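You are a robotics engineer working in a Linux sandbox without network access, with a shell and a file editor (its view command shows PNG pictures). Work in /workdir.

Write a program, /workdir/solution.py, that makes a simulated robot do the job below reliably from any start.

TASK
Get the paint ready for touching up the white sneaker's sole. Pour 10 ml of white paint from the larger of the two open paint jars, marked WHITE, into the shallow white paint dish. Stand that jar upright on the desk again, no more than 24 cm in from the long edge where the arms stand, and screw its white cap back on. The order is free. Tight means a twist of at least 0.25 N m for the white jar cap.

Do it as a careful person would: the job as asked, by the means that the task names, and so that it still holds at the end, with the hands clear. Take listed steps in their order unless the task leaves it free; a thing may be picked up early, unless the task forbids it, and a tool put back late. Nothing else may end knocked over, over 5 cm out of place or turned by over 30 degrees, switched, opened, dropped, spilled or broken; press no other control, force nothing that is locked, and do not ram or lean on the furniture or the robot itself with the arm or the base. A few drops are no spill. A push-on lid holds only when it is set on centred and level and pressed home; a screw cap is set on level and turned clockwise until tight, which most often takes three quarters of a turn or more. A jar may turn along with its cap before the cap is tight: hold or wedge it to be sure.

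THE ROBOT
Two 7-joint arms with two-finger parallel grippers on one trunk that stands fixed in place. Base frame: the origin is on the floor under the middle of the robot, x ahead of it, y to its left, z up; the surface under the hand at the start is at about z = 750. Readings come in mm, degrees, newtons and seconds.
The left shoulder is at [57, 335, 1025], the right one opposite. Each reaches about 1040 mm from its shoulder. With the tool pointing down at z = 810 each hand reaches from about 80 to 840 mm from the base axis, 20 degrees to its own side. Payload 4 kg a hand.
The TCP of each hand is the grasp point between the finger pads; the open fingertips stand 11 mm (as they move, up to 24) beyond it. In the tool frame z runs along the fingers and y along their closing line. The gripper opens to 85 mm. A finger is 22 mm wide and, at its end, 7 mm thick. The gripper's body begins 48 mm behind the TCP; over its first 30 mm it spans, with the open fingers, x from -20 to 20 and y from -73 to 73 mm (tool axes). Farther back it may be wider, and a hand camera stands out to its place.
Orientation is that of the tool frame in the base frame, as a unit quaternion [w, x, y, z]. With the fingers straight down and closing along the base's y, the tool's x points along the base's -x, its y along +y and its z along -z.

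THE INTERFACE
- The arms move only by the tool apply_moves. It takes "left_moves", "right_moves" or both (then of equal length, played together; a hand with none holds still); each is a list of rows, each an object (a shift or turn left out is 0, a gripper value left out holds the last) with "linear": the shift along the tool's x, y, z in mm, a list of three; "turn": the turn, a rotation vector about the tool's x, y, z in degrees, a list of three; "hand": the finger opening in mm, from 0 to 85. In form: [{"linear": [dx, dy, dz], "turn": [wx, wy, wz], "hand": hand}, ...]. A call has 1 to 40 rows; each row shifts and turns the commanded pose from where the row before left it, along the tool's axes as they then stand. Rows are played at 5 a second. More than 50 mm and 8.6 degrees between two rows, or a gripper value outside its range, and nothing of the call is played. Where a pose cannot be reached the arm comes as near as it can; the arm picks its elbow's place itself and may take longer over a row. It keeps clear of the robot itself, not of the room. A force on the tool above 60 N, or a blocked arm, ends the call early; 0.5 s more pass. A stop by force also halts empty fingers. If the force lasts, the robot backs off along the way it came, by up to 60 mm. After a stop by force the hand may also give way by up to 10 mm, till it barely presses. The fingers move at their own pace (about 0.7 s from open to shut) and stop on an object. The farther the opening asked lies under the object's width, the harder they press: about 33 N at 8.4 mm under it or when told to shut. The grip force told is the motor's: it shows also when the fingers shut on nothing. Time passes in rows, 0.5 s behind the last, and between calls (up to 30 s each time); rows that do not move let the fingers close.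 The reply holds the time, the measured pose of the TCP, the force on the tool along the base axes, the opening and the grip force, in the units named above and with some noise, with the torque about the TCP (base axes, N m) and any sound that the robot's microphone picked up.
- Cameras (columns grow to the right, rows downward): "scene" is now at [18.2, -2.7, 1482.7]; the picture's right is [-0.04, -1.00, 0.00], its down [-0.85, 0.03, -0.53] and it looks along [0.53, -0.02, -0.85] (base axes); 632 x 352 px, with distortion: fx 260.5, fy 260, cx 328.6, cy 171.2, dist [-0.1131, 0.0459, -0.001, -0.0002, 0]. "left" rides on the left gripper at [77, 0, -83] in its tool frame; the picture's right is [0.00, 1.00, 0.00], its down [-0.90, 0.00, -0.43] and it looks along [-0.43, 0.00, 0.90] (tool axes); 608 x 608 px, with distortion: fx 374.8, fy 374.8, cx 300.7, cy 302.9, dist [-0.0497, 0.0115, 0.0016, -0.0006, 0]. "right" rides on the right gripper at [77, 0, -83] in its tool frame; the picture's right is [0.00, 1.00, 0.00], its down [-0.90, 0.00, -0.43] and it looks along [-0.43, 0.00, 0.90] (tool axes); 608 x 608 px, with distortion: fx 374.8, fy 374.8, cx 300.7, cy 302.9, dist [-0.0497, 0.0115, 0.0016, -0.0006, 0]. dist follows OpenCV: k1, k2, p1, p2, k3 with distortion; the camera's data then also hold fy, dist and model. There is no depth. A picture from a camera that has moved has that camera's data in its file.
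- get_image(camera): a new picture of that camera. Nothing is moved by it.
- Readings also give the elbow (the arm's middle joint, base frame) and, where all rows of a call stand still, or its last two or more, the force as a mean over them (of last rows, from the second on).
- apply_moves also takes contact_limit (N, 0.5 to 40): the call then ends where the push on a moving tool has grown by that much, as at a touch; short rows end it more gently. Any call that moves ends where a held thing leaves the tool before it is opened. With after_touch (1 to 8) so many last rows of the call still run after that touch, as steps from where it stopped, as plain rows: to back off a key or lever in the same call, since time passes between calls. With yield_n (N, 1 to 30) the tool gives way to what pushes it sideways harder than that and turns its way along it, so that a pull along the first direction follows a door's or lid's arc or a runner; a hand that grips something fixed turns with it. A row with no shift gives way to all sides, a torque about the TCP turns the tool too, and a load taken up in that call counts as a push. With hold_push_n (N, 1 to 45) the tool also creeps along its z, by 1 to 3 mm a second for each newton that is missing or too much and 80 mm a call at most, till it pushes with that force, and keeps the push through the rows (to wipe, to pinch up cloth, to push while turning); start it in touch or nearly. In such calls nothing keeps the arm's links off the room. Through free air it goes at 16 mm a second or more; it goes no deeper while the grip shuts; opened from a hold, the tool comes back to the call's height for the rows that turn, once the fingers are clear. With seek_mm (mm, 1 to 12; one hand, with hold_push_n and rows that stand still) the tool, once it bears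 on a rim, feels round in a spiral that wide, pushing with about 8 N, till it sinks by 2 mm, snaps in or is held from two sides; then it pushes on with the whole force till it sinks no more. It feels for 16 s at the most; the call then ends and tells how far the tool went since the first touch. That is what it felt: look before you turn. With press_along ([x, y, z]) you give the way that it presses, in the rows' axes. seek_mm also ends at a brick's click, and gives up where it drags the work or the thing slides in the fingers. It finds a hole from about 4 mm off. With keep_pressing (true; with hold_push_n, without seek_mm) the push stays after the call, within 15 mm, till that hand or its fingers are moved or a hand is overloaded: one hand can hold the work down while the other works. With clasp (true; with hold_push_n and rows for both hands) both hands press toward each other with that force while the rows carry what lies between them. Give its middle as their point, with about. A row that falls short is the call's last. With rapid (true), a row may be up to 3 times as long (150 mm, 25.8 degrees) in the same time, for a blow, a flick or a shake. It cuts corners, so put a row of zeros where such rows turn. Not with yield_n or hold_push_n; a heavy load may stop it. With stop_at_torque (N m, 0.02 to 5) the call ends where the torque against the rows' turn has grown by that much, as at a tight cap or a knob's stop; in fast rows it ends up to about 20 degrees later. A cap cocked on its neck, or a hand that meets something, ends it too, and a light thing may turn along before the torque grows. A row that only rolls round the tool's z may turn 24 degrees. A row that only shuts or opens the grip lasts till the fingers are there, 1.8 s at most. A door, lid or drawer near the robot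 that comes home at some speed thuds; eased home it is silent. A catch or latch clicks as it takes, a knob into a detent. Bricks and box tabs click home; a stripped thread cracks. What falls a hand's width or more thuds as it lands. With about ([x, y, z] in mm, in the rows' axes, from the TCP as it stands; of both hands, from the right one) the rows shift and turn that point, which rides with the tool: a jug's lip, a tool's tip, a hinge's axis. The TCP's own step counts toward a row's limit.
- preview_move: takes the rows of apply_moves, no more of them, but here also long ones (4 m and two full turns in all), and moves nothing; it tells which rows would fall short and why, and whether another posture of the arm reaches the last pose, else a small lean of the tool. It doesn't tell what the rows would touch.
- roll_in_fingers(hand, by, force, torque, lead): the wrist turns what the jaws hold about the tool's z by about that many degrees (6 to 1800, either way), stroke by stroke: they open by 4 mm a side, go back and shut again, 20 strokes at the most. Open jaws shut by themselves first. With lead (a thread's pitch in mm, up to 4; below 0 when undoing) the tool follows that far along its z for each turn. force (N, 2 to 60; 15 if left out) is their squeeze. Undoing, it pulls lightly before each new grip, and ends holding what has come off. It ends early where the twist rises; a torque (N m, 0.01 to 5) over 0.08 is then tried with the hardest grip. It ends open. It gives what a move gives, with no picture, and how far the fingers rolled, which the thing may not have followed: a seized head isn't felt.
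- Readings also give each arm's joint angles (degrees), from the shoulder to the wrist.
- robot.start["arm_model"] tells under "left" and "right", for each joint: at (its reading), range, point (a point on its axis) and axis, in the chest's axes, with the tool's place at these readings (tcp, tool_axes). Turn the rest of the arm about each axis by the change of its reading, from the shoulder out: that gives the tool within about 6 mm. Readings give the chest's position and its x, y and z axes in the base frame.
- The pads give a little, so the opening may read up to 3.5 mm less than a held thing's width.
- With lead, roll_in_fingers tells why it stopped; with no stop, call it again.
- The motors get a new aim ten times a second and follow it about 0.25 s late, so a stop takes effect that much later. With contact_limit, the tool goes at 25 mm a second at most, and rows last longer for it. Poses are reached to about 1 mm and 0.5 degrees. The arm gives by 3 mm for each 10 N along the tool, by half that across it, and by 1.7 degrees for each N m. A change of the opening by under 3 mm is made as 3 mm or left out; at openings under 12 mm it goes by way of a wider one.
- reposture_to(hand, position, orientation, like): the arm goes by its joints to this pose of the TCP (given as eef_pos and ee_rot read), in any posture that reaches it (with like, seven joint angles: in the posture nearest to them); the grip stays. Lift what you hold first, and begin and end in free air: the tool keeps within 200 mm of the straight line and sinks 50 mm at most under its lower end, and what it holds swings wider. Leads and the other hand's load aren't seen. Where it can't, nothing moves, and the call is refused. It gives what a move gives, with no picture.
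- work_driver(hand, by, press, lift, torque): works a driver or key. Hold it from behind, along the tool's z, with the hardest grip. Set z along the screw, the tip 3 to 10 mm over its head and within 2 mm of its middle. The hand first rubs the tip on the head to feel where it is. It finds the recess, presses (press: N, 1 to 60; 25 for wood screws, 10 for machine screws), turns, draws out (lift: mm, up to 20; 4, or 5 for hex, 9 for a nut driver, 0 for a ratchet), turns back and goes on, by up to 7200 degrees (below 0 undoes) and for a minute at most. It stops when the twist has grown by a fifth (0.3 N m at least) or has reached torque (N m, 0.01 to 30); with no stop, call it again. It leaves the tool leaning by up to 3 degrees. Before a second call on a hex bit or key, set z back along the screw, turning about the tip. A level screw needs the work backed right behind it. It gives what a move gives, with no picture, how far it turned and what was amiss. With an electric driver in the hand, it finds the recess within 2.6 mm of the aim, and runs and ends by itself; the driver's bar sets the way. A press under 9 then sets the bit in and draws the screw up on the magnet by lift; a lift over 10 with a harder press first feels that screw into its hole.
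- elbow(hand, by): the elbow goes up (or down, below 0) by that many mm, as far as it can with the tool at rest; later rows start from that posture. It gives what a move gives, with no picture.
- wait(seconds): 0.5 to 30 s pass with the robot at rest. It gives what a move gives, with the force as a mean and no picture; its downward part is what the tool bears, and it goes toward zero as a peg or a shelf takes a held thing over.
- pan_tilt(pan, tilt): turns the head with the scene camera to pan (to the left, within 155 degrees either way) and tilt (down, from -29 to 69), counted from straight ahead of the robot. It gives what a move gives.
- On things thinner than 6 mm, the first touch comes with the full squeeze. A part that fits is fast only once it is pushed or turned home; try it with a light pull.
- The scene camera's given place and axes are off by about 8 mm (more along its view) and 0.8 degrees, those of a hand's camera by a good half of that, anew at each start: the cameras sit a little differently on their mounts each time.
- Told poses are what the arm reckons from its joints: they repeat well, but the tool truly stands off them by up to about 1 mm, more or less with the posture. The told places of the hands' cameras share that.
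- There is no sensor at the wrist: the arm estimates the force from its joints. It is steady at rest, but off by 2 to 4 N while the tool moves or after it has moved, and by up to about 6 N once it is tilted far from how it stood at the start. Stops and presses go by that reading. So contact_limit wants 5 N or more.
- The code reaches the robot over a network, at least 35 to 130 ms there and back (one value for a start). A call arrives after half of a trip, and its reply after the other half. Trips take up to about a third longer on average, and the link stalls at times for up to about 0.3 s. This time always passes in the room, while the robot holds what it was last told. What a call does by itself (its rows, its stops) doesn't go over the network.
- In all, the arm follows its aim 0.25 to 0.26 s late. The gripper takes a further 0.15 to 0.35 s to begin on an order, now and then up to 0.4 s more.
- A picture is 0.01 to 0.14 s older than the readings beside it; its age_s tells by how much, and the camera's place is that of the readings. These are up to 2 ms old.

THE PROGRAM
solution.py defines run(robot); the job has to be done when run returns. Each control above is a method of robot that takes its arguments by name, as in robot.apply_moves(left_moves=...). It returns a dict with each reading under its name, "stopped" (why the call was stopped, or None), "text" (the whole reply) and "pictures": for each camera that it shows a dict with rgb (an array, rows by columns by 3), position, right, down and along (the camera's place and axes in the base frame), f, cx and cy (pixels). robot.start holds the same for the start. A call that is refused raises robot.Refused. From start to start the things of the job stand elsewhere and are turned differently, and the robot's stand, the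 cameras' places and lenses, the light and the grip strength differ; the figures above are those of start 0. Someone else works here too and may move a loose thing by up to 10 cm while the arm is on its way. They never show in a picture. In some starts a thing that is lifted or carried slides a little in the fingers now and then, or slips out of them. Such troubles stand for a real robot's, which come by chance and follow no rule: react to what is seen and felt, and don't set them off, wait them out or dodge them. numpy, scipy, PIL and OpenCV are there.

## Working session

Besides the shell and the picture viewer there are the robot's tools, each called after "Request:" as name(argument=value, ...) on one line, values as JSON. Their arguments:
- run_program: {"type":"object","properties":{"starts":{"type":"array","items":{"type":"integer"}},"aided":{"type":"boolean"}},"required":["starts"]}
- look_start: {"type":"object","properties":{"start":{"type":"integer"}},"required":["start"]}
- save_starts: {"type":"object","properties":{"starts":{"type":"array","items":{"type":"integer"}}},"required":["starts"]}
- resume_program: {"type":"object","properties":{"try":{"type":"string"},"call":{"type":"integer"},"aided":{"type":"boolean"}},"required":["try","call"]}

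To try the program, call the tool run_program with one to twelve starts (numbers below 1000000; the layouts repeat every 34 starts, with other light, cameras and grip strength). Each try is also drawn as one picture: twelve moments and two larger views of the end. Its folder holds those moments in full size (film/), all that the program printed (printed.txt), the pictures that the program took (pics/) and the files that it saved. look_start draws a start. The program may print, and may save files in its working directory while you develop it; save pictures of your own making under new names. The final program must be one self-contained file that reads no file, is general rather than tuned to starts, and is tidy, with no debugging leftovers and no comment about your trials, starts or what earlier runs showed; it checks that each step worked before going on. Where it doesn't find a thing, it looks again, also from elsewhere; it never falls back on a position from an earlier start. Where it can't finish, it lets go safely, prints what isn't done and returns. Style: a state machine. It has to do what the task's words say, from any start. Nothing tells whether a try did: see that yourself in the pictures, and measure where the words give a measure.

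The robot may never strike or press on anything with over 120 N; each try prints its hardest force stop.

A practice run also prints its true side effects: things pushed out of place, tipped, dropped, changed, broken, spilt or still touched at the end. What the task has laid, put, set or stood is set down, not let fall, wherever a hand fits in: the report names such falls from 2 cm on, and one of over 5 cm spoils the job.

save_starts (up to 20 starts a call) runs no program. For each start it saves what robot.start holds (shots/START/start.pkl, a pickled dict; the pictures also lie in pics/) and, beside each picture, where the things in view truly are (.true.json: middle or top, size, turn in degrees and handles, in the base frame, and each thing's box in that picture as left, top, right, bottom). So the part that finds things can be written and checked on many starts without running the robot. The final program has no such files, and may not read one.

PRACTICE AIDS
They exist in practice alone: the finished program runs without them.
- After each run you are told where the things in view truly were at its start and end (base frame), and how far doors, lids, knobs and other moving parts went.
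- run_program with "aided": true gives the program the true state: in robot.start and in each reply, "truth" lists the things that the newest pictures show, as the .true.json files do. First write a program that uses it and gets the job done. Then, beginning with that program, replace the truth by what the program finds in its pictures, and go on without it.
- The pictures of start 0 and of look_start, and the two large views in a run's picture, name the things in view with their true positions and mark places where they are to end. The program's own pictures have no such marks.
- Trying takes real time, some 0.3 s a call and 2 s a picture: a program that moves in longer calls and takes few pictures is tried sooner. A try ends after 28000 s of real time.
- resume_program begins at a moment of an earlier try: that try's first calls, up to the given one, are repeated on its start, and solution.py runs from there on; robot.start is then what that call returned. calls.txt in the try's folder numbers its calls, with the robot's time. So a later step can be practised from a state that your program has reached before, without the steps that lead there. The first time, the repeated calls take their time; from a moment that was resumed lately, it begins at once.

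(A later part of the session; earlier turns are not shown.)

View /workdir/v/m.png

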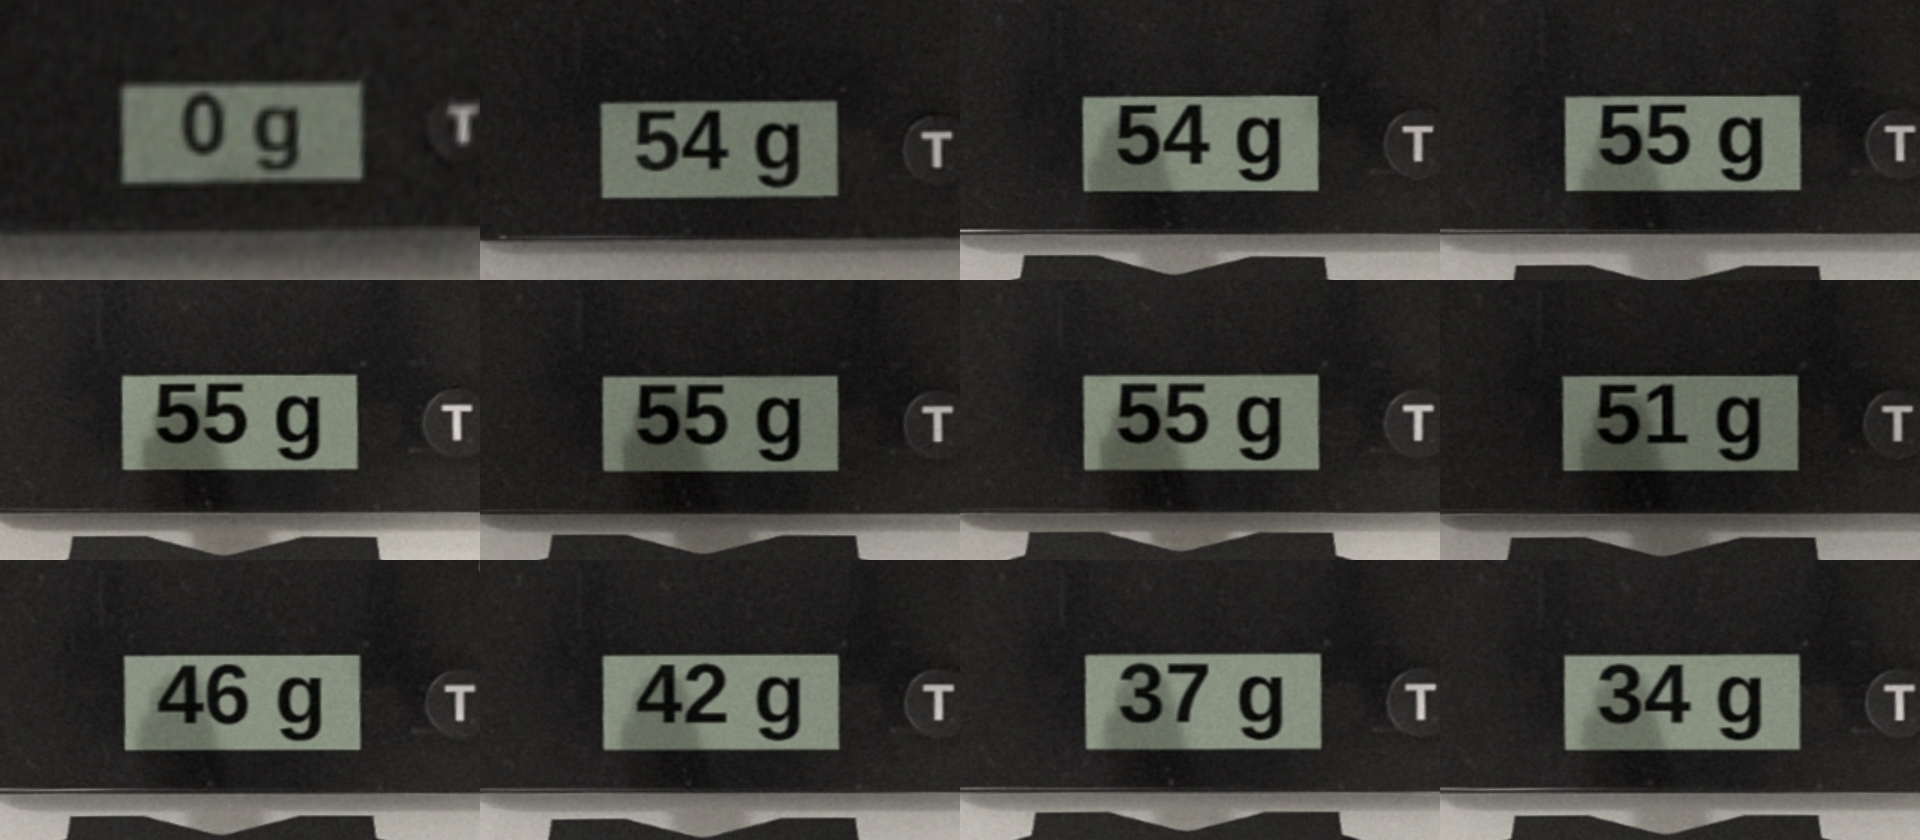

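```bash
cd /workdir; ls; ls dev runs; cat dev/lib0.py; cat dev/kin.py
```

```text
dev
mont.py
pics
runs
shots
solution.py
start0
tab.py
v
dev:
a1.py
a2.py
a3.py
a4.py
a5.py
e1.py
e2.py
e3.py
k1.py
k2.py
kin.py
lib0.py
see0.py
vis.py

runs:
002_start1
004_start0
005_start0
006_start0
import numpy as np, cv2, pickle, json
from scipy.spatial.transform import Rotation as Rot

def rot_of(q):
    return Rot.from_quat([q[1], q[2], q[3], q[0]]).as_matrix()
def quat_of(R):
    x, y, z, w = Rot.from_matrix(R).as_quat()
    return [float(w), float(x), float(y), float(z)]
def tool_rot(heading, pitch):
    """fingers point along heading (deg from +x), pitch deg below the horizon; camera on top/front."""
    h, p = np.radians(heading), np.radians(pitch)
    f = np.array([np.cos(h), np.sin(h), 0.0]); up = np.array([0, 0, 1.0])
    z = f*np.cos(p) - up*np.sin(p)
    x = f*np.sin(p) + up*np.cos(p)
    return np.column_stack([x, np.cross(z, x), z])
class Rig:
    def __init__(s, robot):
        s.robot = robot; s.last = robot.start; s.n = 0
    def pose(s, h):
        return np.array(s.last[h+'_eef_pos'], float), rot_of(s.last[h+'_ee_rot'])
    def rows(s, p0, R0, p1, R1, step=40, turn=8, hand=None):
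        w = Rot.from_matrix(R0.T@R1).as_rotvec()
        n = int(max(1, np.ceil(np.linalg.norm(p1-p0)/step), np.ceil(np.degrees(np.linalg.norm(w))/turn)))
        out = []; R = R0
        for i in range(n):
            r = {'linear': (R.T@(p1-p0)/n).tolist(), 'turn': np.degrees(w/n).tolist()}
            if hand is not None: r['hand'] = hand
            out.append(r); R = R@Rot.from_rotvec(w/n).as_matrix()
        return out
    def go(s, h, p, R=None, step=40, turn=8, hand=None, **kw):
        p0, R0 = s.pose(h); R = R0 if R is None else R
        rows = s.rows(p0, R0, np.array(p, float), R, step, turn, hand)
        for i in range(0, len(rows), 40):
            s.last = s.robot.apply_moves(**{h+'_moves': rows[i:i+40]}, **kw)
            if s.last['stopped']: break
        p1, R1 = s.pose(h)
        print('go', h, np.round(p,1), 'err', np.round(p1-p,1), round(np.degrees(Rot.from_matrix(R1.T@R).magnitude()),2), 't', s.last['time'], s.last['stopped'], 'J', s.last[h+'_joint angles'], 'F', s.last[h+'_ft_force'], list(s.last.get('pictures',{})))
        return s.last
    def grip(s, h, w):
        s.last = s.robot.apply_moves(**{h+'_moves': [{'hand': w}]})
        print('grip', h, s.last[h+'_gripper_width'], s.last[h+'_grasp_force'], s.last['time'])
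    def pic(s, cam, tag=''):
        r = s.robot.get_image(camera=cam)
        p = r['pictures'][cam]
        s.n += 1
        pickle.dump({'pic': p, 'truth': r.get('truth'), 'read': {k: v for k, v in r.items() if k not in ('pictures',)}, 'last': {k: v for k, v in s.last.items() if k not in ('pictures',)}}, open(f'p{s.n:03d}_{cam}_{tag}.pkl', 'wb'))
        return r
def thing(r, name):
    t = r['truth']
    if isinstance(t, dict): t = t.get('things', t)
    for a in t:
        if a['name'] == name: return a
import numpy as np, pickle
from scipy.spatial.transform import Rotation as Rot
import sys; sys.path.insert(0,'/workdir/dev')
from lib0 import tool_rot
S=pickle.load(open('/workdir/shots/0/start.pkl','rb'))
class Kin:
    def __init__(s,h,st=S):
        m=st['arm_model'][h]; s.at=np.array(m['at']); s.pt=np.array(m['point'])+st['chest position']; s.ax=np.array(m['axis']); s.ax/=np.linalg.norm(s.ax,axis=1)[:,None]
        s.tcp=np.array(m['tcp'])+st['chest position']; s.R=np.array(m['tool_axes']).T; s.rng=np.array(m['range'])
    def fk(s,q):
        R=np.eye(3); t=np.zeros(3); P=[];A=[]
        for i in range(7):
            P.append(R@s.pt[i]+t); A.append(R@s.ax[i])
            Ri=Rot.from_rotvec(s.ax[i]*np.radians(q[i]-s.at[i])).as_matrix()
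            t=t+R@(s.pt[i]-Ri@s.pt[i]); R=R@Ri
        return R@s.tcp+t,R@s.R,np.array(P),np.array(A)
    def ik(s,p,R,q0,it=100,center=0.0):
        q=np.array(q0,float)
        for k in range(it):
            pp,RR,P,A=s.fk(q)
            e=np.r_[(p-pp)/300,Rot.from_matrix(R@RR.T).as_rotvec()]
            J=np.vstack([np.cross(A,pp-P).T/300,A.T])
            Ji=J.T@np.linalg.inv(J@J.T+1e-4*np.eye(6))
            mid=s.rng.mean(1); half=(s.rng[:,1]-s.rng[:,0])/2; u=(q-mid)/half
            dq=Ji@e+(np.eye(7)-Ji@J)@(-center*u**7)
            dq=np.degrees(dq); dq*=min(1,15/max(1e-9,abs(dq).max()))
            q=np.clip(q+dq,s.rng[:,0],s.rng[:,1])
            if np.linalg.norm(e)<1e-4 and (center==0 or abs(dq).max()<0.05): break
        return q,np.linalg.norm(e)
    def path(s,q,p,R,n=12,center=0.1):
        p0,R0,_,_=s.fk(q); w=Rot.from_matrix(R0.T@R).as_rotvec(); worst=0
        for i in range(1,n+1):
            q,e=s.ik(p0+(p-p0)*i/n,R0@Rot.from_rotvec(w*i/n).as_matrix(),q,it=15,center=center); worst=max(worst,e)
        return q,worst
```

```bash
cd /workdir; cat dev/see0.py; cat dev/vis.py; cat dev/a2.py; cat dev/a3.py; cat dev/a5.py; cat dev/mont.py mont.py 2>/dev/null
```

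```text
import numpy as np, cv2
from collections import namedtuple
Kind = namedtuple('Kind', 'name radius height ring')
JAR = Kind('jar', 18.0, 42.0, True); DISH = Kind('dish', 34.3, 29.0, True); CAP = Kind('cap', 21.5, 12.0, False)

EDGES = {'jar': [(18.0, 0.6), (20.2, -0.4)], 'dish': [(33.0, 0.5), (35.6, -0.5)], 'cap': [(21.5, -1.0)]}
class View:
    def __init__(s, pic):
        s.pic = pic; s.pos = np.array(pic['position'], float)
        s.axes = np.array([pic['right'], pic['down'], pic['along']], float)
        s.rgb = np.asarray(pic['rgb'], np.float32)
        s.log = np.log(s.rgb.mean(2) + 10)
    def pixels(s, X):
        p = s.pic; v = (np.asarray(X, float) - s.pos) @ s.axes.T
        z = np.maximum(v[..., 2], 1.0); x = np.clip(v[..., 0]/z, -1.5, 1.5); y = np.clip(v[..., 1]/z, -1.5, 1.5)
        k1, k2, p1, p2, k3 = p['dist']; r2 = x*x + y*y; g = 1 + r2*(k1 + r2*(k2 + r2*k3))
        return np.stack([p['f']*(x*g + 2*p1*x*y + p2*(r2 + 2*x*x)) + p['cx'], p['fy']*(y*g + p1*(r2 + 2*y*y) + 2*p2*x*y) + p['cy']], -1).astype(np.float32)
    def sample(s, img, X):
        uv = s.pixels(X)
        return cv2.remap(img, uv[..., 0], uv[..., 1], cv2.INTER_LINEAR, borderMode=cv2.BORDER_REPLICATE)
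def plane(lo, hi, z, res):
    X, Y = np.meshgrid(np.arange(lo[0], hi[0], res), np.arange(lo[1], hi[1], res), indexing='ij')
    return np.dstack([X, Y, np.full_like(X, z)])
def round_candidates(view, kind, lo, hi, z, res=1.0, eps=0.008, w=1.3):
    m = kind.radius + 6
    P = plane(np.array(lo) - m, np.array(hi) + m, z, res)
    L = cv2.GaussianBlur(view.sample(cv2.GaussianBlur(view.log,(0,0),0.5), P), (0, 0), 0.6/res)
    gx, gy = np.gradient(L, res); n = np.sqrt(gx*gx + gy*gy + eps**2); ux, uy = gx/n, gy/n
    k = int(m/res); a = np.arange(-k, k + 1)*res; A, B = np.meshgrid(a, a, indexing='ij'); r = np.hypot(A, B) + 1e-6
    def band(r0):
        b = np.exp(-0.5*((r - r0)/0.6)**2); return b/b.sum()
    K = sum(wt*band(r0) for r0, wt in EDGES[kind.name])
    S = cv2.filter2D(ux, -1, K*A/r) + cv2.filter2D(uy, -1, K*B/r)
    if not kind.ring:
        inner = (r < kind.radius - 3.5)*1.0
        S -= 0.8*cv2.filter2D(ux*ux + uy*uy, -1, inner/inner.sum())
    S[:k] = S[-k:] = -1; S[:, :k] = S[:, -k:] = -1
    out = []
    for _ in range(4):
        i, j = np.unravel_index(S.argmax(), S.shape); out.append((float(S[i, j]), P[i, j].copy()))
        S[max(0, i - k):i + k, max(0, j - k):j + k] = -1
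    return out
import pickle,glob,cv2,numpy as np
def load(f): return pickle.load(open(f,'rb'))
def grid(ims,cols,out):
    H=max(i.shape[0] for i in ims); W=max(i.shape[1] for i in ims)
    ims=[cv2.copyMakeBorder(i if i.ndim==3 else cv2.cvtColor(i,cv2.COLOR_GRAY2BGR),0,H-i.shape[0],0,W-i.shape[1],cv2.BORDER_CONSTANT) for i in ims]
    while len(ims)%cols: ims.append(np.zeros_like(ims[0]))
    cv2.imwrite(out,np.vstack([np.hstack(ims[i:i+cols]) for i in range(0,len(ims),cols)]))
def crop(rgb,cx,cy,rx,ry=None,S=2,label=None):
    ry=ry or rx
    im=cv2.getRectSubPix(np.ascontiguousarray(rgb[:,:,::-1]),(int(2*rx),int(2*ry)),(float(cx),float(cy))); im=cv2.resize(im,None,fx=S,fy=S,interpolation=cv2.INTER_CUBIC)
    if label: cv2.putText(im,str(label),(3,16),0,0.55,(0,255,255),2)
    return im
def project(p,X):
    X=np.asarray(X,float)-p['position']; z=X@p['along']; x=X@p['right']/z; y=X@p['down']/z
    k1,k2,p1,p2,k3=p['dist']; r2=x*x+y*y; g=1+r2*(k1+r2*(k2+r2*k3))
    return np.stack([p['f']*(x*g+2*p1*x*y+p2*(r2+2*x*x))+p['cx'],p['fy']*(y*g+p1*(r2+2*y*y)+2*p2*x*y)+p['cy']],-1)
from vis import *
import json,os,sys
def truth(s):
    T={}
    for c in ['scene','left','right']:
        for t in json.load(open(f'../shots/{s}/pics/000_{c}.true.json'))['things']: T[t['name']]=t
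    e=np.array(T['bare desk edge']['top'])
    return dict(jar=np.array(T['white paint jar']['centre']),dish=np.array(T['white paint dish']['centre']),cap=np.array([e[0],e[1]+205,756]),edge=e[0]-120)
def top(p,z,c,half,res):
    a=np.arange(-half,half+1e-6,res); X,Y=np.meshgrid(c[0]+a,c[1]+a,indexing='ij')
    uv=project(p,np.stack([X,Y,0*X+z],-1)).astype(np.float32)
    return cv2.remap(p['rgb'],uv[...,0],uv[...,1],cv2.INTER_LINEAR)
if __name__=='__main__':
  rows={k:[] for k in ('jar','dish','cap')}
  for s in sorted(int(x) for x in os.listdir('../shots')):
    T=truth(s); d=load(f'../shots/{s}/start.pkl')
    for cam in ('left','right'):
        p=d['pictures'][cam]
        for k,z in (('jar',792),('dish',779),('cap',762)):
            uv=project(p,[T[k][0],T[k][1],z])
            if 40<uv[0]<568 and 35<uv[1]<350:
                im=cv2.resize(top(p,z,T[k],55,1.0)[:,:,::-1],(152,152),interpolation=cv2.INTER_CUBIC); cv2.putText(im,f'{s}{cam[0]}',(2,12),0,0.4,(0,255,255),1); rows[k].append(im)
  print({k:len(v) for k,v in rows.items()})
  grid(rows['jar'][:36]+rows['dish'][:24]+rows['cap'][:36],12,'../v/m.png')
from a2 import *; from see0 import *
import sys,time
eps=float(sys.argv[1]); w=float(sys.argv[2])
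res={k:[[],[]] for k in ('jar','dish','cap')}
for s in sorted(int(x) for x in os.listdir('../shots')):
    T=truth(s); d=load(f'../shots/{s}/start.pkl')
    for cam in ('left','right'):
        v=View(d['pictures'][cam])
        for K in (JAR,DISH,CAP):
            z=750+K.height; t=np.r_[T[K.name][:2],z]; uv=v.pixels(t)
            C=round_candidates(v,K,(T['edge']-10,v.pos[1]-350),(T['edge']+340,v.pos[1]+350),z,1.0,eps,w)
            vis=40<uv[0]<568 and 35<uv[1]<350
            good=[c for c in C if np.linalg.norm(c[1]-t)<14]; bad=[c for c in C if np.linalg.norm(c[1]-t)>=14]
            if vis: res[K.name][0].append((round(good[0][0],2) if good else -1,s,cam[0]))
            res[K.name][1].append((round(bad[0][0],2),s,cam[0],int(bad[0][1][0]-T['edge']),int(bad[0][1][1]-T['cap'][1]+205)))
for k,(g,b) in res.items():
    print(k,'true min',sorted(g)[:5],'median',np.median([x[0] for x in g])); print('   false max',sorted(b)[::-1][:7])
from vis import *; from see0 import *
fs=['../runs/004_start0/p007_right_scale.pkl']+sorted(glob.glob('../runs/005_start0/p*scale.pkl'))[-1:]+sorted(glob.glob('../runs/006_start0/p*scale*.pkl'))
ims=[]
for f in fs:
    v=View(load(f)['pic']); P=plane((520,-760),(590,-640),768,0.25); im=v.sample(v.rgb,P)[::-1,::-1]
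    ims.append(np.ascontiguousarray(im[:,:,::-1]).astype(np.uint8))
    g=im[...,1]/(im[...,0]+im[...,2]+1)*2; m=((g>1.08)&(im.mean(2)>70)).astype(np.uint8); m=cv2.morphologyEx(m,cv2.MORPH_OPEN,np.ones((3,3)))
    c=max(cv2.findContours(m,0,2)[0],key=cv2.contourArea); r=cv2.minAreaRect(c); print(np.round(r[0],1),np.array(r[1])/4,round(r[2],1),np.median(im[m>0],0),np.median(v.rgb.reshape(-1,3)[v.rgb.mean(2).ravel()>130],0))
grid(ims[:12],4,'../v/m.png')
import sys,cv2,numpy as np
out=sys.argv[1]; cols=int(sys.argv[2]); fs=sys.argv[3:]
ims=[]
for f in fs:
    im=cv2.imread(f); c=np.zeros((608,632,3),np.uint8); c[:im.shape[0],:im.shape[1]]=im[:608,:632]
    cv2.putText(c,f.split('/')[-1],(5,20),0,0.6,(0,255,255),2); ims.append(c)
while len(ims)%cols: ims.append(np.zeros_like(ims[0]))
cv2.imwrite(out,np.vstack([np.hstack(ims[i:i+cols]) for i in range(0,len(ims),cols)]))
```

```bash
cd /workdir; cat dev/e3.py; ls runs/006_start0 | head -150; cat runs/006_start0/printed.txt | head -120
```

```text
def run(robot):
    g = Rig(robot)
    J = np.array(thing(robot.start, 'white paint jar')['centre']); D = np.array(thing(robot.start, 'white paint dish')['centre']); C = np.array(thing(robot.start, 'white jar cap')['centre'])
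    def tr(r):
        print([(t['name'],t['centre'],t['tilt']) for t in r['truth'] if t['name'] in ('white paint jar','white paint dish')])
    def look(h, target, dist, pitch, heading):
        R = tool_rot(heading, pitch)
        cam = target - R@np.array([-0.43, 0, 0.903])*dist
        g.go(h, cam - R@np.array([77, 0, -83.]), R)
    for i in range(3):
        g.last = robot.apply_moves(left_moves=[{'linear':[0,0,0]}]); print(g.last['left_eef_pos'], g.last['left_ee_rot'])
    for d in [0.3,0.3,0.3,0.3,1,1,-1,-1,-0.3,-0.3,-.3,-.3,20,-20,20,-20]:
        g.last = robot.apply_moves(left_moves=[{'linear':[0,d,0]}]); print(d, g.last['left_eef_pos'], g.last['left_ee_rot'])
    g.go('left', [400, 330, 1000], tool_rot(180, 90))
    g.go('left', [400, 250, 1000], tool_rot(-90, 90))
    g.go('right', [J[0], J[1]-60, 900], tool_rot(90, 90))
    R = tool_rot(90, 45)
    g.go('right', J-R[:,2]*70, R)
    off = lambda R: R[:,2]*(-4) + [0,0,2]
    g.go('right', J+off(R), R, step=15)
    g.grip('right', 0)
    g.go('right', J+off(R)+[0,0,60], R, step=15)
    look('left', D+[0,0,15], 230, 15, -75)
    S = np.array([640, -700, 789.])
    for th in [0, 25, 30, 35, 40, 45, 50, 55, 60, 65, 70, 80, 100]:
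        hd = 60; f = np.array([np.cos(np.radians(hd)), np.sin(np.radians(hd)), 0]); R0 = tool_rot(hd, 45)
        lip_t = R0.T@(f*19.5+[0,0,21]-off(R0))
        def at(t):
            R = tool_rot(hd, 45+t); lip = np.array([D[0], D[1], 0])-5*f+[0,0,789+42*max(0.1,np.cos(np.radians(t)))]
            return lip-R@lip_t, R
        if th:
            g.go('right', at(0)[0]+[0,0,30], at(0)[1], step=30)
            g.go('right', *at(th-15), step=10, turn=4)
            g.go('right', *at(th), step=10, turn=2)
            print('TH', th, g.last['right_ee_rot'])
            tr(g.pic('right', f'pour{th}a')); g.pic('left', f'pour{th}a')
            g.last = robot.wait(seconds=8); print(g.last['text'][-200:])
            g.pic('right', f'pour{th}b'); g.pic('left', f'pour{th}b')
            g.go('right', *at(th-15), step=10, turn=5)
            g.go('right', at(0)[0]+[0,0,10], at(0)[1], step=10, turn=5)
        g.go('right', [380, -300, 880], tool_rot(60,45), step=30)
        g.go('right', [400, -700, 860], tool_rot(0,45), step=30)
        R = tool_rot(0,45)
        g.go('right', S+off(R)+[0,0,20], R, step=30)
        g.go('right', S+off(R)+[0,0,-1], R, step=8)
        g.grip('right', 85)
        g.go('right', S+off(R)-R[:,2]*70); r = g.pic('right', f'scale{th}'); tr(r)
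        S = np.array(thing(r, 'white paint jar')['centre'])
        g.go('right', S+[-50,0,25], tool_rot(0,25)); g.pic('right', f'lvl{th}')
        g.go('right', S+off(R)-R[:,2]*50, R)
        g.go('right', S+off(R), R, step=15)
        g.grip('right', 0)
        g.go('right', S+off(R)+[0,0,50], R, step=15)
        g.go('right', [400, -700, 860], tool_rot(0,45), step=30)
        g.go('right', [380, -300, 880], tool_rot(60,45), step=30)
calls.txt
film
film.png
p001_right_scale0.pkl
p002_right_lvl0.pkl
p003_right_pour25a.pkl
p004_left_pour25a.pkl
p005_right_pour25b.pkl
p006_left_pour25b.pkl
p007_right_scale25.pkl
p008_right_lvl25.pkl
p009_right_pour30a.pkl
p010_left_pour30a.pkl
p011_right_pour30b.pkl
p012_left_pour30b.pkl
p013_right_scale30.pkl
p014_right_lvl30.pkl
p015_right_pour35a.pkl
p016_left_pour35a.pkl
p017_right_pour35b.pkl
p018_left_pour35b.pkl
p019_right_scale35.pkl
p020_right_lvl35.pkl
p021_right_pour40a.pkl
p022_left_pour40a.pkl
p023_right_pour40b.pkl
p024_left_pour40b.pkl
p025_right_scale40.pkl
p026_right_lvl40.pkl
p027_right_pour45a.pkl
p028_left_pour45a.pkl
p029_right_pour45b.pkl
p030_left_pour45b.pkl
p031_right_scale45.pkl
p032_right_lvl45.pkl
p033_right_pour50a.pkl
p034_left_pour50a.pkl
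p035_right_pour50b.pkl
p036_left_pour50b.pkl
p037_right_scale50.pkl
p038_right_lvl50.pkl
p039_right_pour55a.pkl
p040_left_pour55a.pkl
p041_right_pour55b.pkl
p042_left_pour55b.pkl
p043_right_scale55.pkl
p044_right_lvl55.pkl
p045_right_pour60a.pkl
p046_left_pour60a.pkl
p047_right_pour60b.pkl
p048_left_pour60b.pkl
p049_right_scale60.pkl
p050_right_lvl60.pkl
p051_right_pour65a.pkl
p052_left_pour65a.pkl
p053_right_pour65b.pkl
p054_left_pour65b.pkl
p055_right_scale65.pkl
p056_right_lvl65.pkl
p057_right_pour70a.pkl
p058_left_pour70a.pkl
p059_right_pour70b.pkl
p060_left_pour70b.pkl
p061_right_scale70.pkl
p062_right_lvl70.pkl
p063_right_pour80a.pkl
p064_left_pour80a.pkl
p065_right_pour80b.pkl
p066_left_pour80b.pkl
p067_right_scale80.pkl
p068_right_lvl80.pkl
p069_right_pour100a.pkl
p070_left_pour100a.pkl
p071_right_pour100b.pkl
p072_left_pour100b.pkl
p073_right_scale100.pkl
p074_right_lvl100.pkl
pics
printed.txt
solution.py
[469.8, 273.5, 1067.7] [0.0, 0.0, 1.0, 0.0]
[469.8, 273.5, 1067.7] [0.0, 0.0, 1.0, 0.0]
[469.8, 273.5, 1067.7] [0.0, 0.0, 1.0, 0.0]
0.3 [469.8, 273.5, 1067.7] [0.0, 0.001, 1.0, 0.0]
0.3 [469.8, 273.5, 1067.7] [0.0, 0.001, 1.0, 0.0]
0.3 [469.6, 274.5, 1067.5] [0.0, 0.0, 1.0, 0.0]
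0.3 [469.6, 274.5, 1067.5] [0.0, 0.0, 1.0, 0.0]
1 [469.8, 275.6, 1067.4] [0.0, 0.0, 1.0, 0.0]
1 [469.7, 276.7, 1067.4] [0.0, 0.0, 1.0, 0.0]
-1 [469.5, 275.5, 1067.6] [0.0, 0.001, 1.0, 0.0]
-1 [469.6, 274.5, 1067.7] [0.0, 0.001, 1.0, 0.0]
-0.3 [469.6, 274.5, 1067.6] [0.0, 0.001, 1.0, 0.0]
-0.3 [469.6, 274.6, 1067.7] [0.0, 0.0, 1.0, 0.0]
-0.3 [469.7, 273.5, 1067.8] [0.0, 0.001, 1.0, 0.0]
-0.3 [469.7, 273.6, 1067.7] [0.0, 0.001, 1.0, 0.0]
20 [469.7, 292.8, 1067.8] [0.0, 0.001, 1.0, -0.001]
-20 [469.3, 273.8, 1067.5] [0.0, 0.0, 1.0, 0.001]
20 [469.3, 293.3, 1067.9] [0.001, 0.001, 1.0, -0.001]
-20 [469.2, 273.7, 1067.7] [0.0, 0.0, 1.0, 0.001]
go left [ 400  330 1000] err [ 0.1 -0.4 -0.4] 0.16 t 16.6 None J [-50.6, 16.3, -62.8, 106.1, 15.8, 66.9, 162.6] F [-0.4, -0.3, 0.0] []
go left [ 400  250 1000] err [ 0.4  0.8 -0.3] 0.14 t 19.5 None J [-22.8, 12.8, -42.9, 104.8, 9.4, 66.1, 66.7] F [-0.9, -0.2, -0.6] []
go right [301. -17. 900.] err [-1.1  0.2  0.7] 0.0 t 22.6 None J [38.4, 23.3, -18.7, 108.4, 9.5, 49.8, 28.1] F [1.1, 1.2, -0.2] []
go right [301.   -6.5 820.5] err [ 0.5 -0.5 -0.7] 0.33 t 24.4 None J [-13.8, 55.0, -53.7, 139.9, 3.7, -16.9, 68.8] F [0.2, -1.4, -1.2] []
go right [301.   40.2 775.8] err [-0.3  0.5  0.1] 0.35 t 26.0 None J [-2.4, 62.9, -48.8, 136.1, 0.4, -25.9, 71.0] F [1.9, -0.7, -0.2] []
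grip right 40.8 32.2 28.1
go right [301.   40.2 835.8] err [0.1 0.2 0.2] 0.12 t 29.5 None J [-5.9, 51.8, -54.9, 135.7, -2.7, -16.0, 66.3] F [1.5, -1.4, -2.2] []
go left [366.3  34.9 832.4] err [-2.2  7.3  8.6] 1.68 t 32.3 None J [-47.9, 100.7, -64.6, 141.1, 3.1, -21.7, 108.5] F [-5.9, 22.4, 17.5] []
go right [ 380 -300  880] err [ 7.6 13.3  7.3] 2.09 t 35.5 None J [-81.8, 51.3, -72.3, 137.3, 9.8, 14.7, 75.0] F [1.8, -1.0, -1.5] []
go right [ 400 -700  860] err [-0.5  1.2 -1.6] 0.39 t 39.0 None J [-109.3, 54.6, -58.4, 116.0, 6.5, 11.1, 66.5] F [3.3, 0.2, -2.0] []
go right [ 637.2 -700.   813.8] err [ 0.7 -1.  -0.5] 0.25 t 41.4 None J [-69.7, 60.6, -42.0, 90.9, 1.6, 6.8, 54.0] F [3.6, 1.2, -1.6] []
go right [ 637.2 -700.   792.8] err [ 0.  -0.5  2.4] 0.28 t 42.6 None J [-69.6, 62.7, -41.8, 91.1, 2.4, 5.1, 54.7] F [3.6, 0.1, 4.7] []
grip right 85.3 0.0 44.6
go right [ 587.7 -700.   843.3] err [-0.8  1.1 -1.9] 0.53 t 45.6 None J [-77.5, 56.4, -46.0, 98.7, 2.4, 6.3, 54.7] F [3.6, -0.3, -3.2] []
[('white paint jar', [639.0, -701.0, 789.0], 0), ('white paint dish', [396.0, -76.0, 764.0], 0)]
go right [ 589. -701.  814.] err [-0.2 -1.1 -0.2] 0.49 t 47.0 None J [-92.6, 81.9, -62.7, 103.7, 16.8, -8.2, 67.6] F [3.4, -1.0, -1.2] []
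go right [ 600.8 -701.   829.2] err [0.7 0.1 0.3] 0.71 t 48.5 None J [-76.0, 58.8, -45.7, 96.1, 2.6, 6.8, 55.4] F [2.8, -0.4, -0.9] []
go right [ 636.2 -701.   793.8] err [-1.   0.4 -0.5] 0.43 t 50.1 None J [-69.8, 62.7, -41.7, 91.6, 2.8, 4.4, 54.5] F [3.1, -0.2, -0.7] []
grip right 41.1 32.7 51.7
go right [ 636.2 -701.   843.8] err [ 0.5 -0.4  0.2] 0.14 t 53.1 None J [-70.2, 57.3, -42.7, 90.7, 1.3, 9.7, 52.1] F [3.3, -0.4, -2.0] []
go right [ 400 -700  860] err [-1.2  0.8 -0.2] 0.12 t 55.3 None J [-109.4, 54.5, -58.8, 116.2, 9.2, 11.0, 63.6] F [3.5, 0.6, -0.8] []
go right [ 380 -300  880] err [-0.7 -0.8 -0.7] 0.1 t 58.6 None J [-84.2, 52.0, -71.8, 137.8, 13.7, 15.5, 71.8] F [2.4, -2.3, -1.3] []
go right [382.3 -99.7 844.8] err [   1.1 -115.5   20.7] 0.37 t 60.1 None J [-62.6, 48.0, -64.2, 144.9, 9.8, -5.5, 64.6] F [2.3, -2.8, -0.1] []
go right [ 381.1 -101.8  818.3] err [  3.5 -96.9  39.9] 8.43 t 61.2 None J [-56.5, 47.6, -63.0, 145.2, -3.7, -8.9, 74.0] F [2.4, -3.3, 0.4] []
go right [ 380.  -103.8  821.8] err [-0.2  0.5  0.3] 0.38 t 64.2 None J [12.7, 27.1, -18.1, 131.9, -25.2, 5.7, 57.5] F [0.7, 0.0, -0.7] []
TH 25 [-0.086, 0.851, 0.495, 0.15]
[('white paint jar', [381.0, -102.0, 816.0], 25), ('white paint dish', [396.0, -76.0, 764.0], 0)]
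, -18.2, 132.0, -25.2, 5.6, 57.5]
right_elbow: [247.1, -294.1, 1399.8]
chest position: [-0.0, -0.0, 1024.9]
chest axes: [[1.0, 0.0, 0.0], [0.0, 1.0, 0.0], [0.0, 0.0, 1.0]]
head pan, tilt: [-2.1, 58.1]
go right [ 381.1 -101.8  818.3] err [-0.2  0.6  0.9] 0.17 t 74.6 None J [-17.7, 43.0, -49.9, 142.8, -20.6, -22.6, 65.4] F [1.8, -1.9, -0.4] []
go right [382.3 -99.7 824.8] err [-0.3 -1.3 -3.6] 6.59 t 75.6 None J [-22.4, 48.4, -54.9, 144.9, -20.8, -28.8, 69.8] F [1.8, -0.7, -1.6] []
go right [ 380 -300  880] err [  4.1 180.9 -53.6] 6.06 t 78.2 None J [-36.5, 74.1, -85.2, 144.9, -59.6, -51.3, 115.9] F [3.1, -0.5, 0.4] []
go right [ 400 -700  860] err [-13.3 570.9 -32.6] 59.87 t 79.0 None J [-38.9, 73.4, -84.9, 145.0, -60.2, -49.6, 117.3] F [1.0, 0.2, -0.9] []
go right [ 636.2 -701.   813.8] err [-2.4 -0.3 -1.8] 0.51 t 83.9 None J [-80.5, 76.9, -71.2, 90.9, -94.3, -27.3, 167.1] F [3.3, 1.7, -0.8] []
go right [ 636.2 -701.   792.8] err [ 0.  -0.5  1.3] 0.4 t 85.1 None J [-80.1, 78.5, -69.7, 91.1, -89.7, -25.4, 164.3] F [3.8, 0.7, 0.8] []
grip right 85.3 0.1 86.5
go right [ 586.7 -701.   843.3] err [-1.3  0.3 -0.2] 0.16 t 87.4 None J [-87.5, 72.9, -73.4, 98.3, -95.6, -27.3, 167.5] F [4.4, 0.6, -1.6] []
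[('white paint jar', [640.0, -701.0, 789.0], 0), ('white paint dish', [396.0, -76.0, 764.0], 0)]
go right [ 590. -701.  814.] err [ 0.8 -0.3  0. ] 0.42 t 89.2 None J [-96.2, 93.7, -76.6, 103.4, -53.3, -14.9, 147.0] F [4.3, -0.9, -0.6] []
go right [ 601.8 -701.   829.2] err [ 0.1 -0.3  0. ] 0.64 t 91.0 None J [-64.5, 51.5, -24.7, 96.7, -72.5, 16.8, 121.7] F [4.2, 0.1, -1.4] []
go right [ 637.2 -701.   793.8] err [-0.6  0.  -0.8] 0.18 t 92.5 None J [-61.0, 57.4, -25.1, 91.5, -73.2, 13.8, 121.5] F [2.5, 1.3, -2.3] []
grip right 40.8 32.4 94.3
go right [ 637.2 -701.   843.8] err [-0.2  0.2  0.1] 0.18 t 95.7 None J [-56.7, 50.1, -17.7, 91.3, -67.1, 20.5, 109.2] F [4.6, 0.5, -2.3] []
go right [ 400 -700  860] err [ 0.5 -0.6  0.4] 0.27 t 98.0 None J [-89.4, 40.0, -24.9, 116.3, -69.3, 28.6, 135.3] F [3.5, -0.2, -1.5] []
go right [ 380 -300  880] err [ 0.7 -0.1 -1.3] 0.13 t 101.4 None J [-68.1, 33.7, -41.4, 138.3, -56.9, 28.4, 145.2] F [3.1, -2.5, 0.2] []
go right [382.3 -99.7 844.8] err [   0.3 -123.5   21.3] 0.25 t 103.2 None J [-53.0, 35.8, -43.4, 145.1, -99.9, 20.2, 176.4] F [1.6, -1.1, -2.5] []
go right [ 380.6 -102.6  819.7] err [   3.3 -102.3   40.1] 12.37 t 104.4 None J [-41.8, 32.6, -36.5, 145.0, -104.7, 22.3, 175.8] F [2.4, -1.2, -1.5] []
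go right [ 379.8 -104.1  822.5] err [ 0.8 -0.   0.2] 0.11 t 107.8 None J [-8.2, 37.3, -52.0, 127.0, -119.2, -25.2, 150.8] F [1.6, -1.6, 0.2] []
TH 30 [-0.066, 0.858, 0.496, 0.113]
[('white paint jar', [381.0, -104.0, 817.0], 30), ('white paint dish', [396.0, -76.0, 764.0], 0)]
2.0, 127.0, -119.2, -25.3, 150.7]
right_elbow: [308.0, -373.0, 1361.9]
chest position: [-0.0, -0.0, 1024.9]
chest axes: [[1.0, 0.0, 0.0], [0.0, 1.0, 0.0], [0.0, 0.0, 1.0]]
head pan, tilt: [-2.1, 58.1]
go right [ 380.6 -102.6  819.7] err [ 0.3 -0.4  0.7] 0.19 t 118.5 None J [19.8, 28.0, -1.1, 140.3, -123.3, 21.6, 160.5] F [0.3, -0.4, -1.2] []
go right [382.3 -99.7 824.8] err [ 0.3 -1.5 -2.6] 7.84 t 119.7 None J [16.0, 31.7, 0.4, 144.9, -131.6, 35.0, 174.7] F [1.1, -1.4, -2.8] []
go right [ 380 -300  880] err [  4.3 190.2 -53.6] 7.64 t 120.5 None J [11.7, 31.1, -2.0, 144.8, -128.9, 33.9, 174.8] F [0.1, -0.8, -2.6] []
go right [ 400 -700  860] err [-13.7 580.5 -33.5] 59.87 t 121.2 None J [9.0, 31.0, -3.2, 145.2, -128.9, 33.7, 175.8] F [1.9, -0.7, -1.5] []
go right [ 637.2 -701.   813.8] err [-1.  -0.5  0.9] 0.27 t 126.4 None J [-38.3, 51.7, 12.7, 92.8, -93.3, 38.5, 123.5] F [3.3, -0.1, -1.9] []
go right [ 637.2 -701.   792.8] err [0.4 0.  0.8] 0.23 t 127.6 None J [-38.7, 54.1, 12.0, 92.6, -96.4, 38.3, 127.1] F [3.8, -1.8, 1.6] []
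grip right 85.3 0.0 129.2
go right [ 587.7 -701.   843.3] err [-0.1 -0.6  0.5] 0.15 t 130.1 None J [-41.4, 46.0, 13.8, 99.5, -91.2, 41.4, 125.8] F [2.8, 0.7, -0.1] []
[('white paint jar', [641.0, -701.0, 789.0], 0), ('white paint dish', [396.0, -76.0, 764.0], 0)]
go right [ 591. -701.  814.] err [ 0.1  0.1 -0.4] 0.42 t 131.5 None J [-46.9, 58.9, 13.8, 105.2, -118.0, 66.2, 157.8] F [4.2, 0.9, 0.1] []
go right [ 602.8 -701.   829.2] err [-0.8  0.  -0.4] 0.38 t 132.8 None J [-39.6, 48.6, 15.1, 97.8, -94.0, 42.2, 126.6] F [3.9, 0.7, -1.1] []
go right [ 638.2 -701.   793.8] err [ 1.3 -0.6  0.3] 0.42 t 134.2 None J [-37.4, 54.4, 14.1, 91.7, -95.7, 39.8, 125.0] F [2.7, 0.6, -0.6] []
grip right 40.8 33.0 136.1
go right [ 638.2 -701.   843.8] err [-0.2  0.8  0.5] 0.29 t 137.5 None J [-36.5, 48.8, 15.5, 92.5, -89.9, 40.3, 118.3] F [3.8, 0.9, -1.4] []
go right [ 400 -700  860] err [ 0.6 -0.5 -0.4] 0.29 t 140.4 None J [-57.1, 37.9, 20.9, 118.1, -86.2, 55.0, 145.0] F [3.1, 3.0, -0.7] []
go right [ 380 -300  880] err [-0.4 -0.3  1.1] 0.48 t 144.6 None J [-34.2, 26.0, 4.5, 139.3, -69.3, 51.0, 161.0] F [1.2, -1.6, -2.7] []
go right [382.3 -99.7 844.8] err [ 1.000e-01 -1.225e+02  2.280e+01] 0.26 t 146.8 None J [-54.7, 36.7, -46.1, 145.1, -100.2, 18.5, 176.3] F [0.5, -2.5, -1.8] []
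go right [ 380.2 -103.3  820.9] err [-0.6 -0.1 -0.6] 0.04 t 150.0 None J [9.4, 28.1, -18.8, 136.2, -123.3, 6.6, 158.0] F [2.1, 0.3, 0.0] []
go right [ 379.7 -104.2  823. ] err [-0.  -0.1  0.2] 0.34 t 152.2 None J [-4.0, 37.4, -50.3, 122.4, -129.5, -31.9, 158.9] F [-0.1, -0.1, -1.1] []
TH 35 [-0.042, 0.863, 0.498, 0.073]
[('white paint jar', [379.0, -105.0, 818.0], 35), ('white paint dish', [396.0, -76.0, 764.0], 0)]
0.2, 122.5, -129.4, -31.8, 158.8]
right_elbow: [310.1, -355.0, 1361.9]
chest position: [-0.0, -0.0, 1024.9]
chest axes: [[1.0, 0.0, 0.0], [0.0, 1.0, 0.0], [0.0, 0.0, 1.0]]
head pan, tilt: [-2.1, 58.1]
go right [ 380.2 -103.3  820.9] err [-0.4  0.9  0.1] 0.24 t 162.8 None J [14.2, 27.2, -12.4, 136.4, -112.7, 9.6, 147.2] F [1.3, -1.7, -1.4] []
go right [382.3 -99.7 824.8] err [ 1.9 -0.6 -0.2] 7.25 t 165.0 None J [16.3, 31.7, 1.0, 145.0, -131.3, 35.9, 175.3] F [-0.5, -1.1, 0.8] []
go right [ 380 -300  880] err [  5.9 191.2 -52.9] 7.29 t 165.8 None J [11.5, 31.1, -2.3, 144.8, -129.5, 34.1, 175.4] F [0.4, 0.2, 0.1] []
go right [ 400 -700  860] err [-12.6 581.6 -31.4] 59.94 t 166.7 None J [9.9, 30.7, -1.9, 145.1, -128.0, 34.4, 174.8] F [1.8, -2.0, 0.2] []
go right [ 638.2 -701.   813.8] err [0.7 0.2 0.8] 0.43 t 171.8 None J [-38.2, 52.0, 12.9, 92.5, -93.8, 39.0, 123.9] F [2.2, -0.8, -2.7] []
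go right [ 638.2 -701.   792.8] err [0.3 0.  1. ] 0.43 t 172.9 None J [-38.4, 54.2, 12.4, 92.2, -95.7, 38.6, 125.8] F [1.6, 0.7, -0.6] []
grip right 85.3 0.1 174.3
go right [ 588.7 -701.   843.3] err [-0.2 -0.7 -0.3] 0.0 t 175.3 None J [-41.1, 46.1, 14.2, 99.1, -90.7, 41.6, 124.7] F [3.7, 1.5, -1.0] []
[('white paint jar', [641.0, -701.0, 789.0], 0), ('white paint dish', [396.0, -76.0, 764.0], 0)]
go right [ 591. -701.  814.] err [-0.1  0.2  0.1] 0.37 t 176.8 None J [-46.4, 59.0, 14.5, 105.4, -118.3, 66.9, 157.7] F [2.3, -0.2, 0.0] []
go right [ 602.8 -701.   829.2] err [ 0.2 -0.6 -0.1] 0.16 t 178.4 None J [-39.0, 48.7, 15.8, 97.5, -93.6, 42.3, 126.2] F [4.0, 0.8, -1.8] []
go right [ 638.2 -701.   793.8] err [ 0.9  0.8 -0. ] 0.24 t 179.8 None J [-37.0, 54.3, 14.5, 92.5, -97.0, 39.9, 126.1] F [4.4, 0.2, 0.1] []
grip right 40.3 32.8 182.1
go right [ 638.2 -701.   843.8] err [-0.9  0.1  0.1] 0.12 t 183.5 None J [-36.3, 49.0, 16.2, 92.2, -89.5, 41.0, 117.7] F [3.5, -0.2, -1.9] []
go right [ 400 -700  860] err [-0.2 -0.8  0.1] 0.12 t 185.8 None J [-56.9, 38.0, 21.4, 117.7, -85.5, 55.5, 144.3] F [4.2, 0.7, -1.4] []
go right [ 380 -300  880] err [0.8 0.2 1.1] 0.49 t 189.4 None J [-32.7, 26.1, 6.3, 139.4, -69.9, 51.7, 161.5] F [1.1, 0.1, -1.3] []
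go right [382.3 -99.7 844.8] err [   0.3 -122.1   23. ] 0.33 t 191.6 None J [-54.0, 36.2, -45.2, 145.0, -99.4, 19.2, 175.7] F [2.7, -3.3, -1.6] []
```

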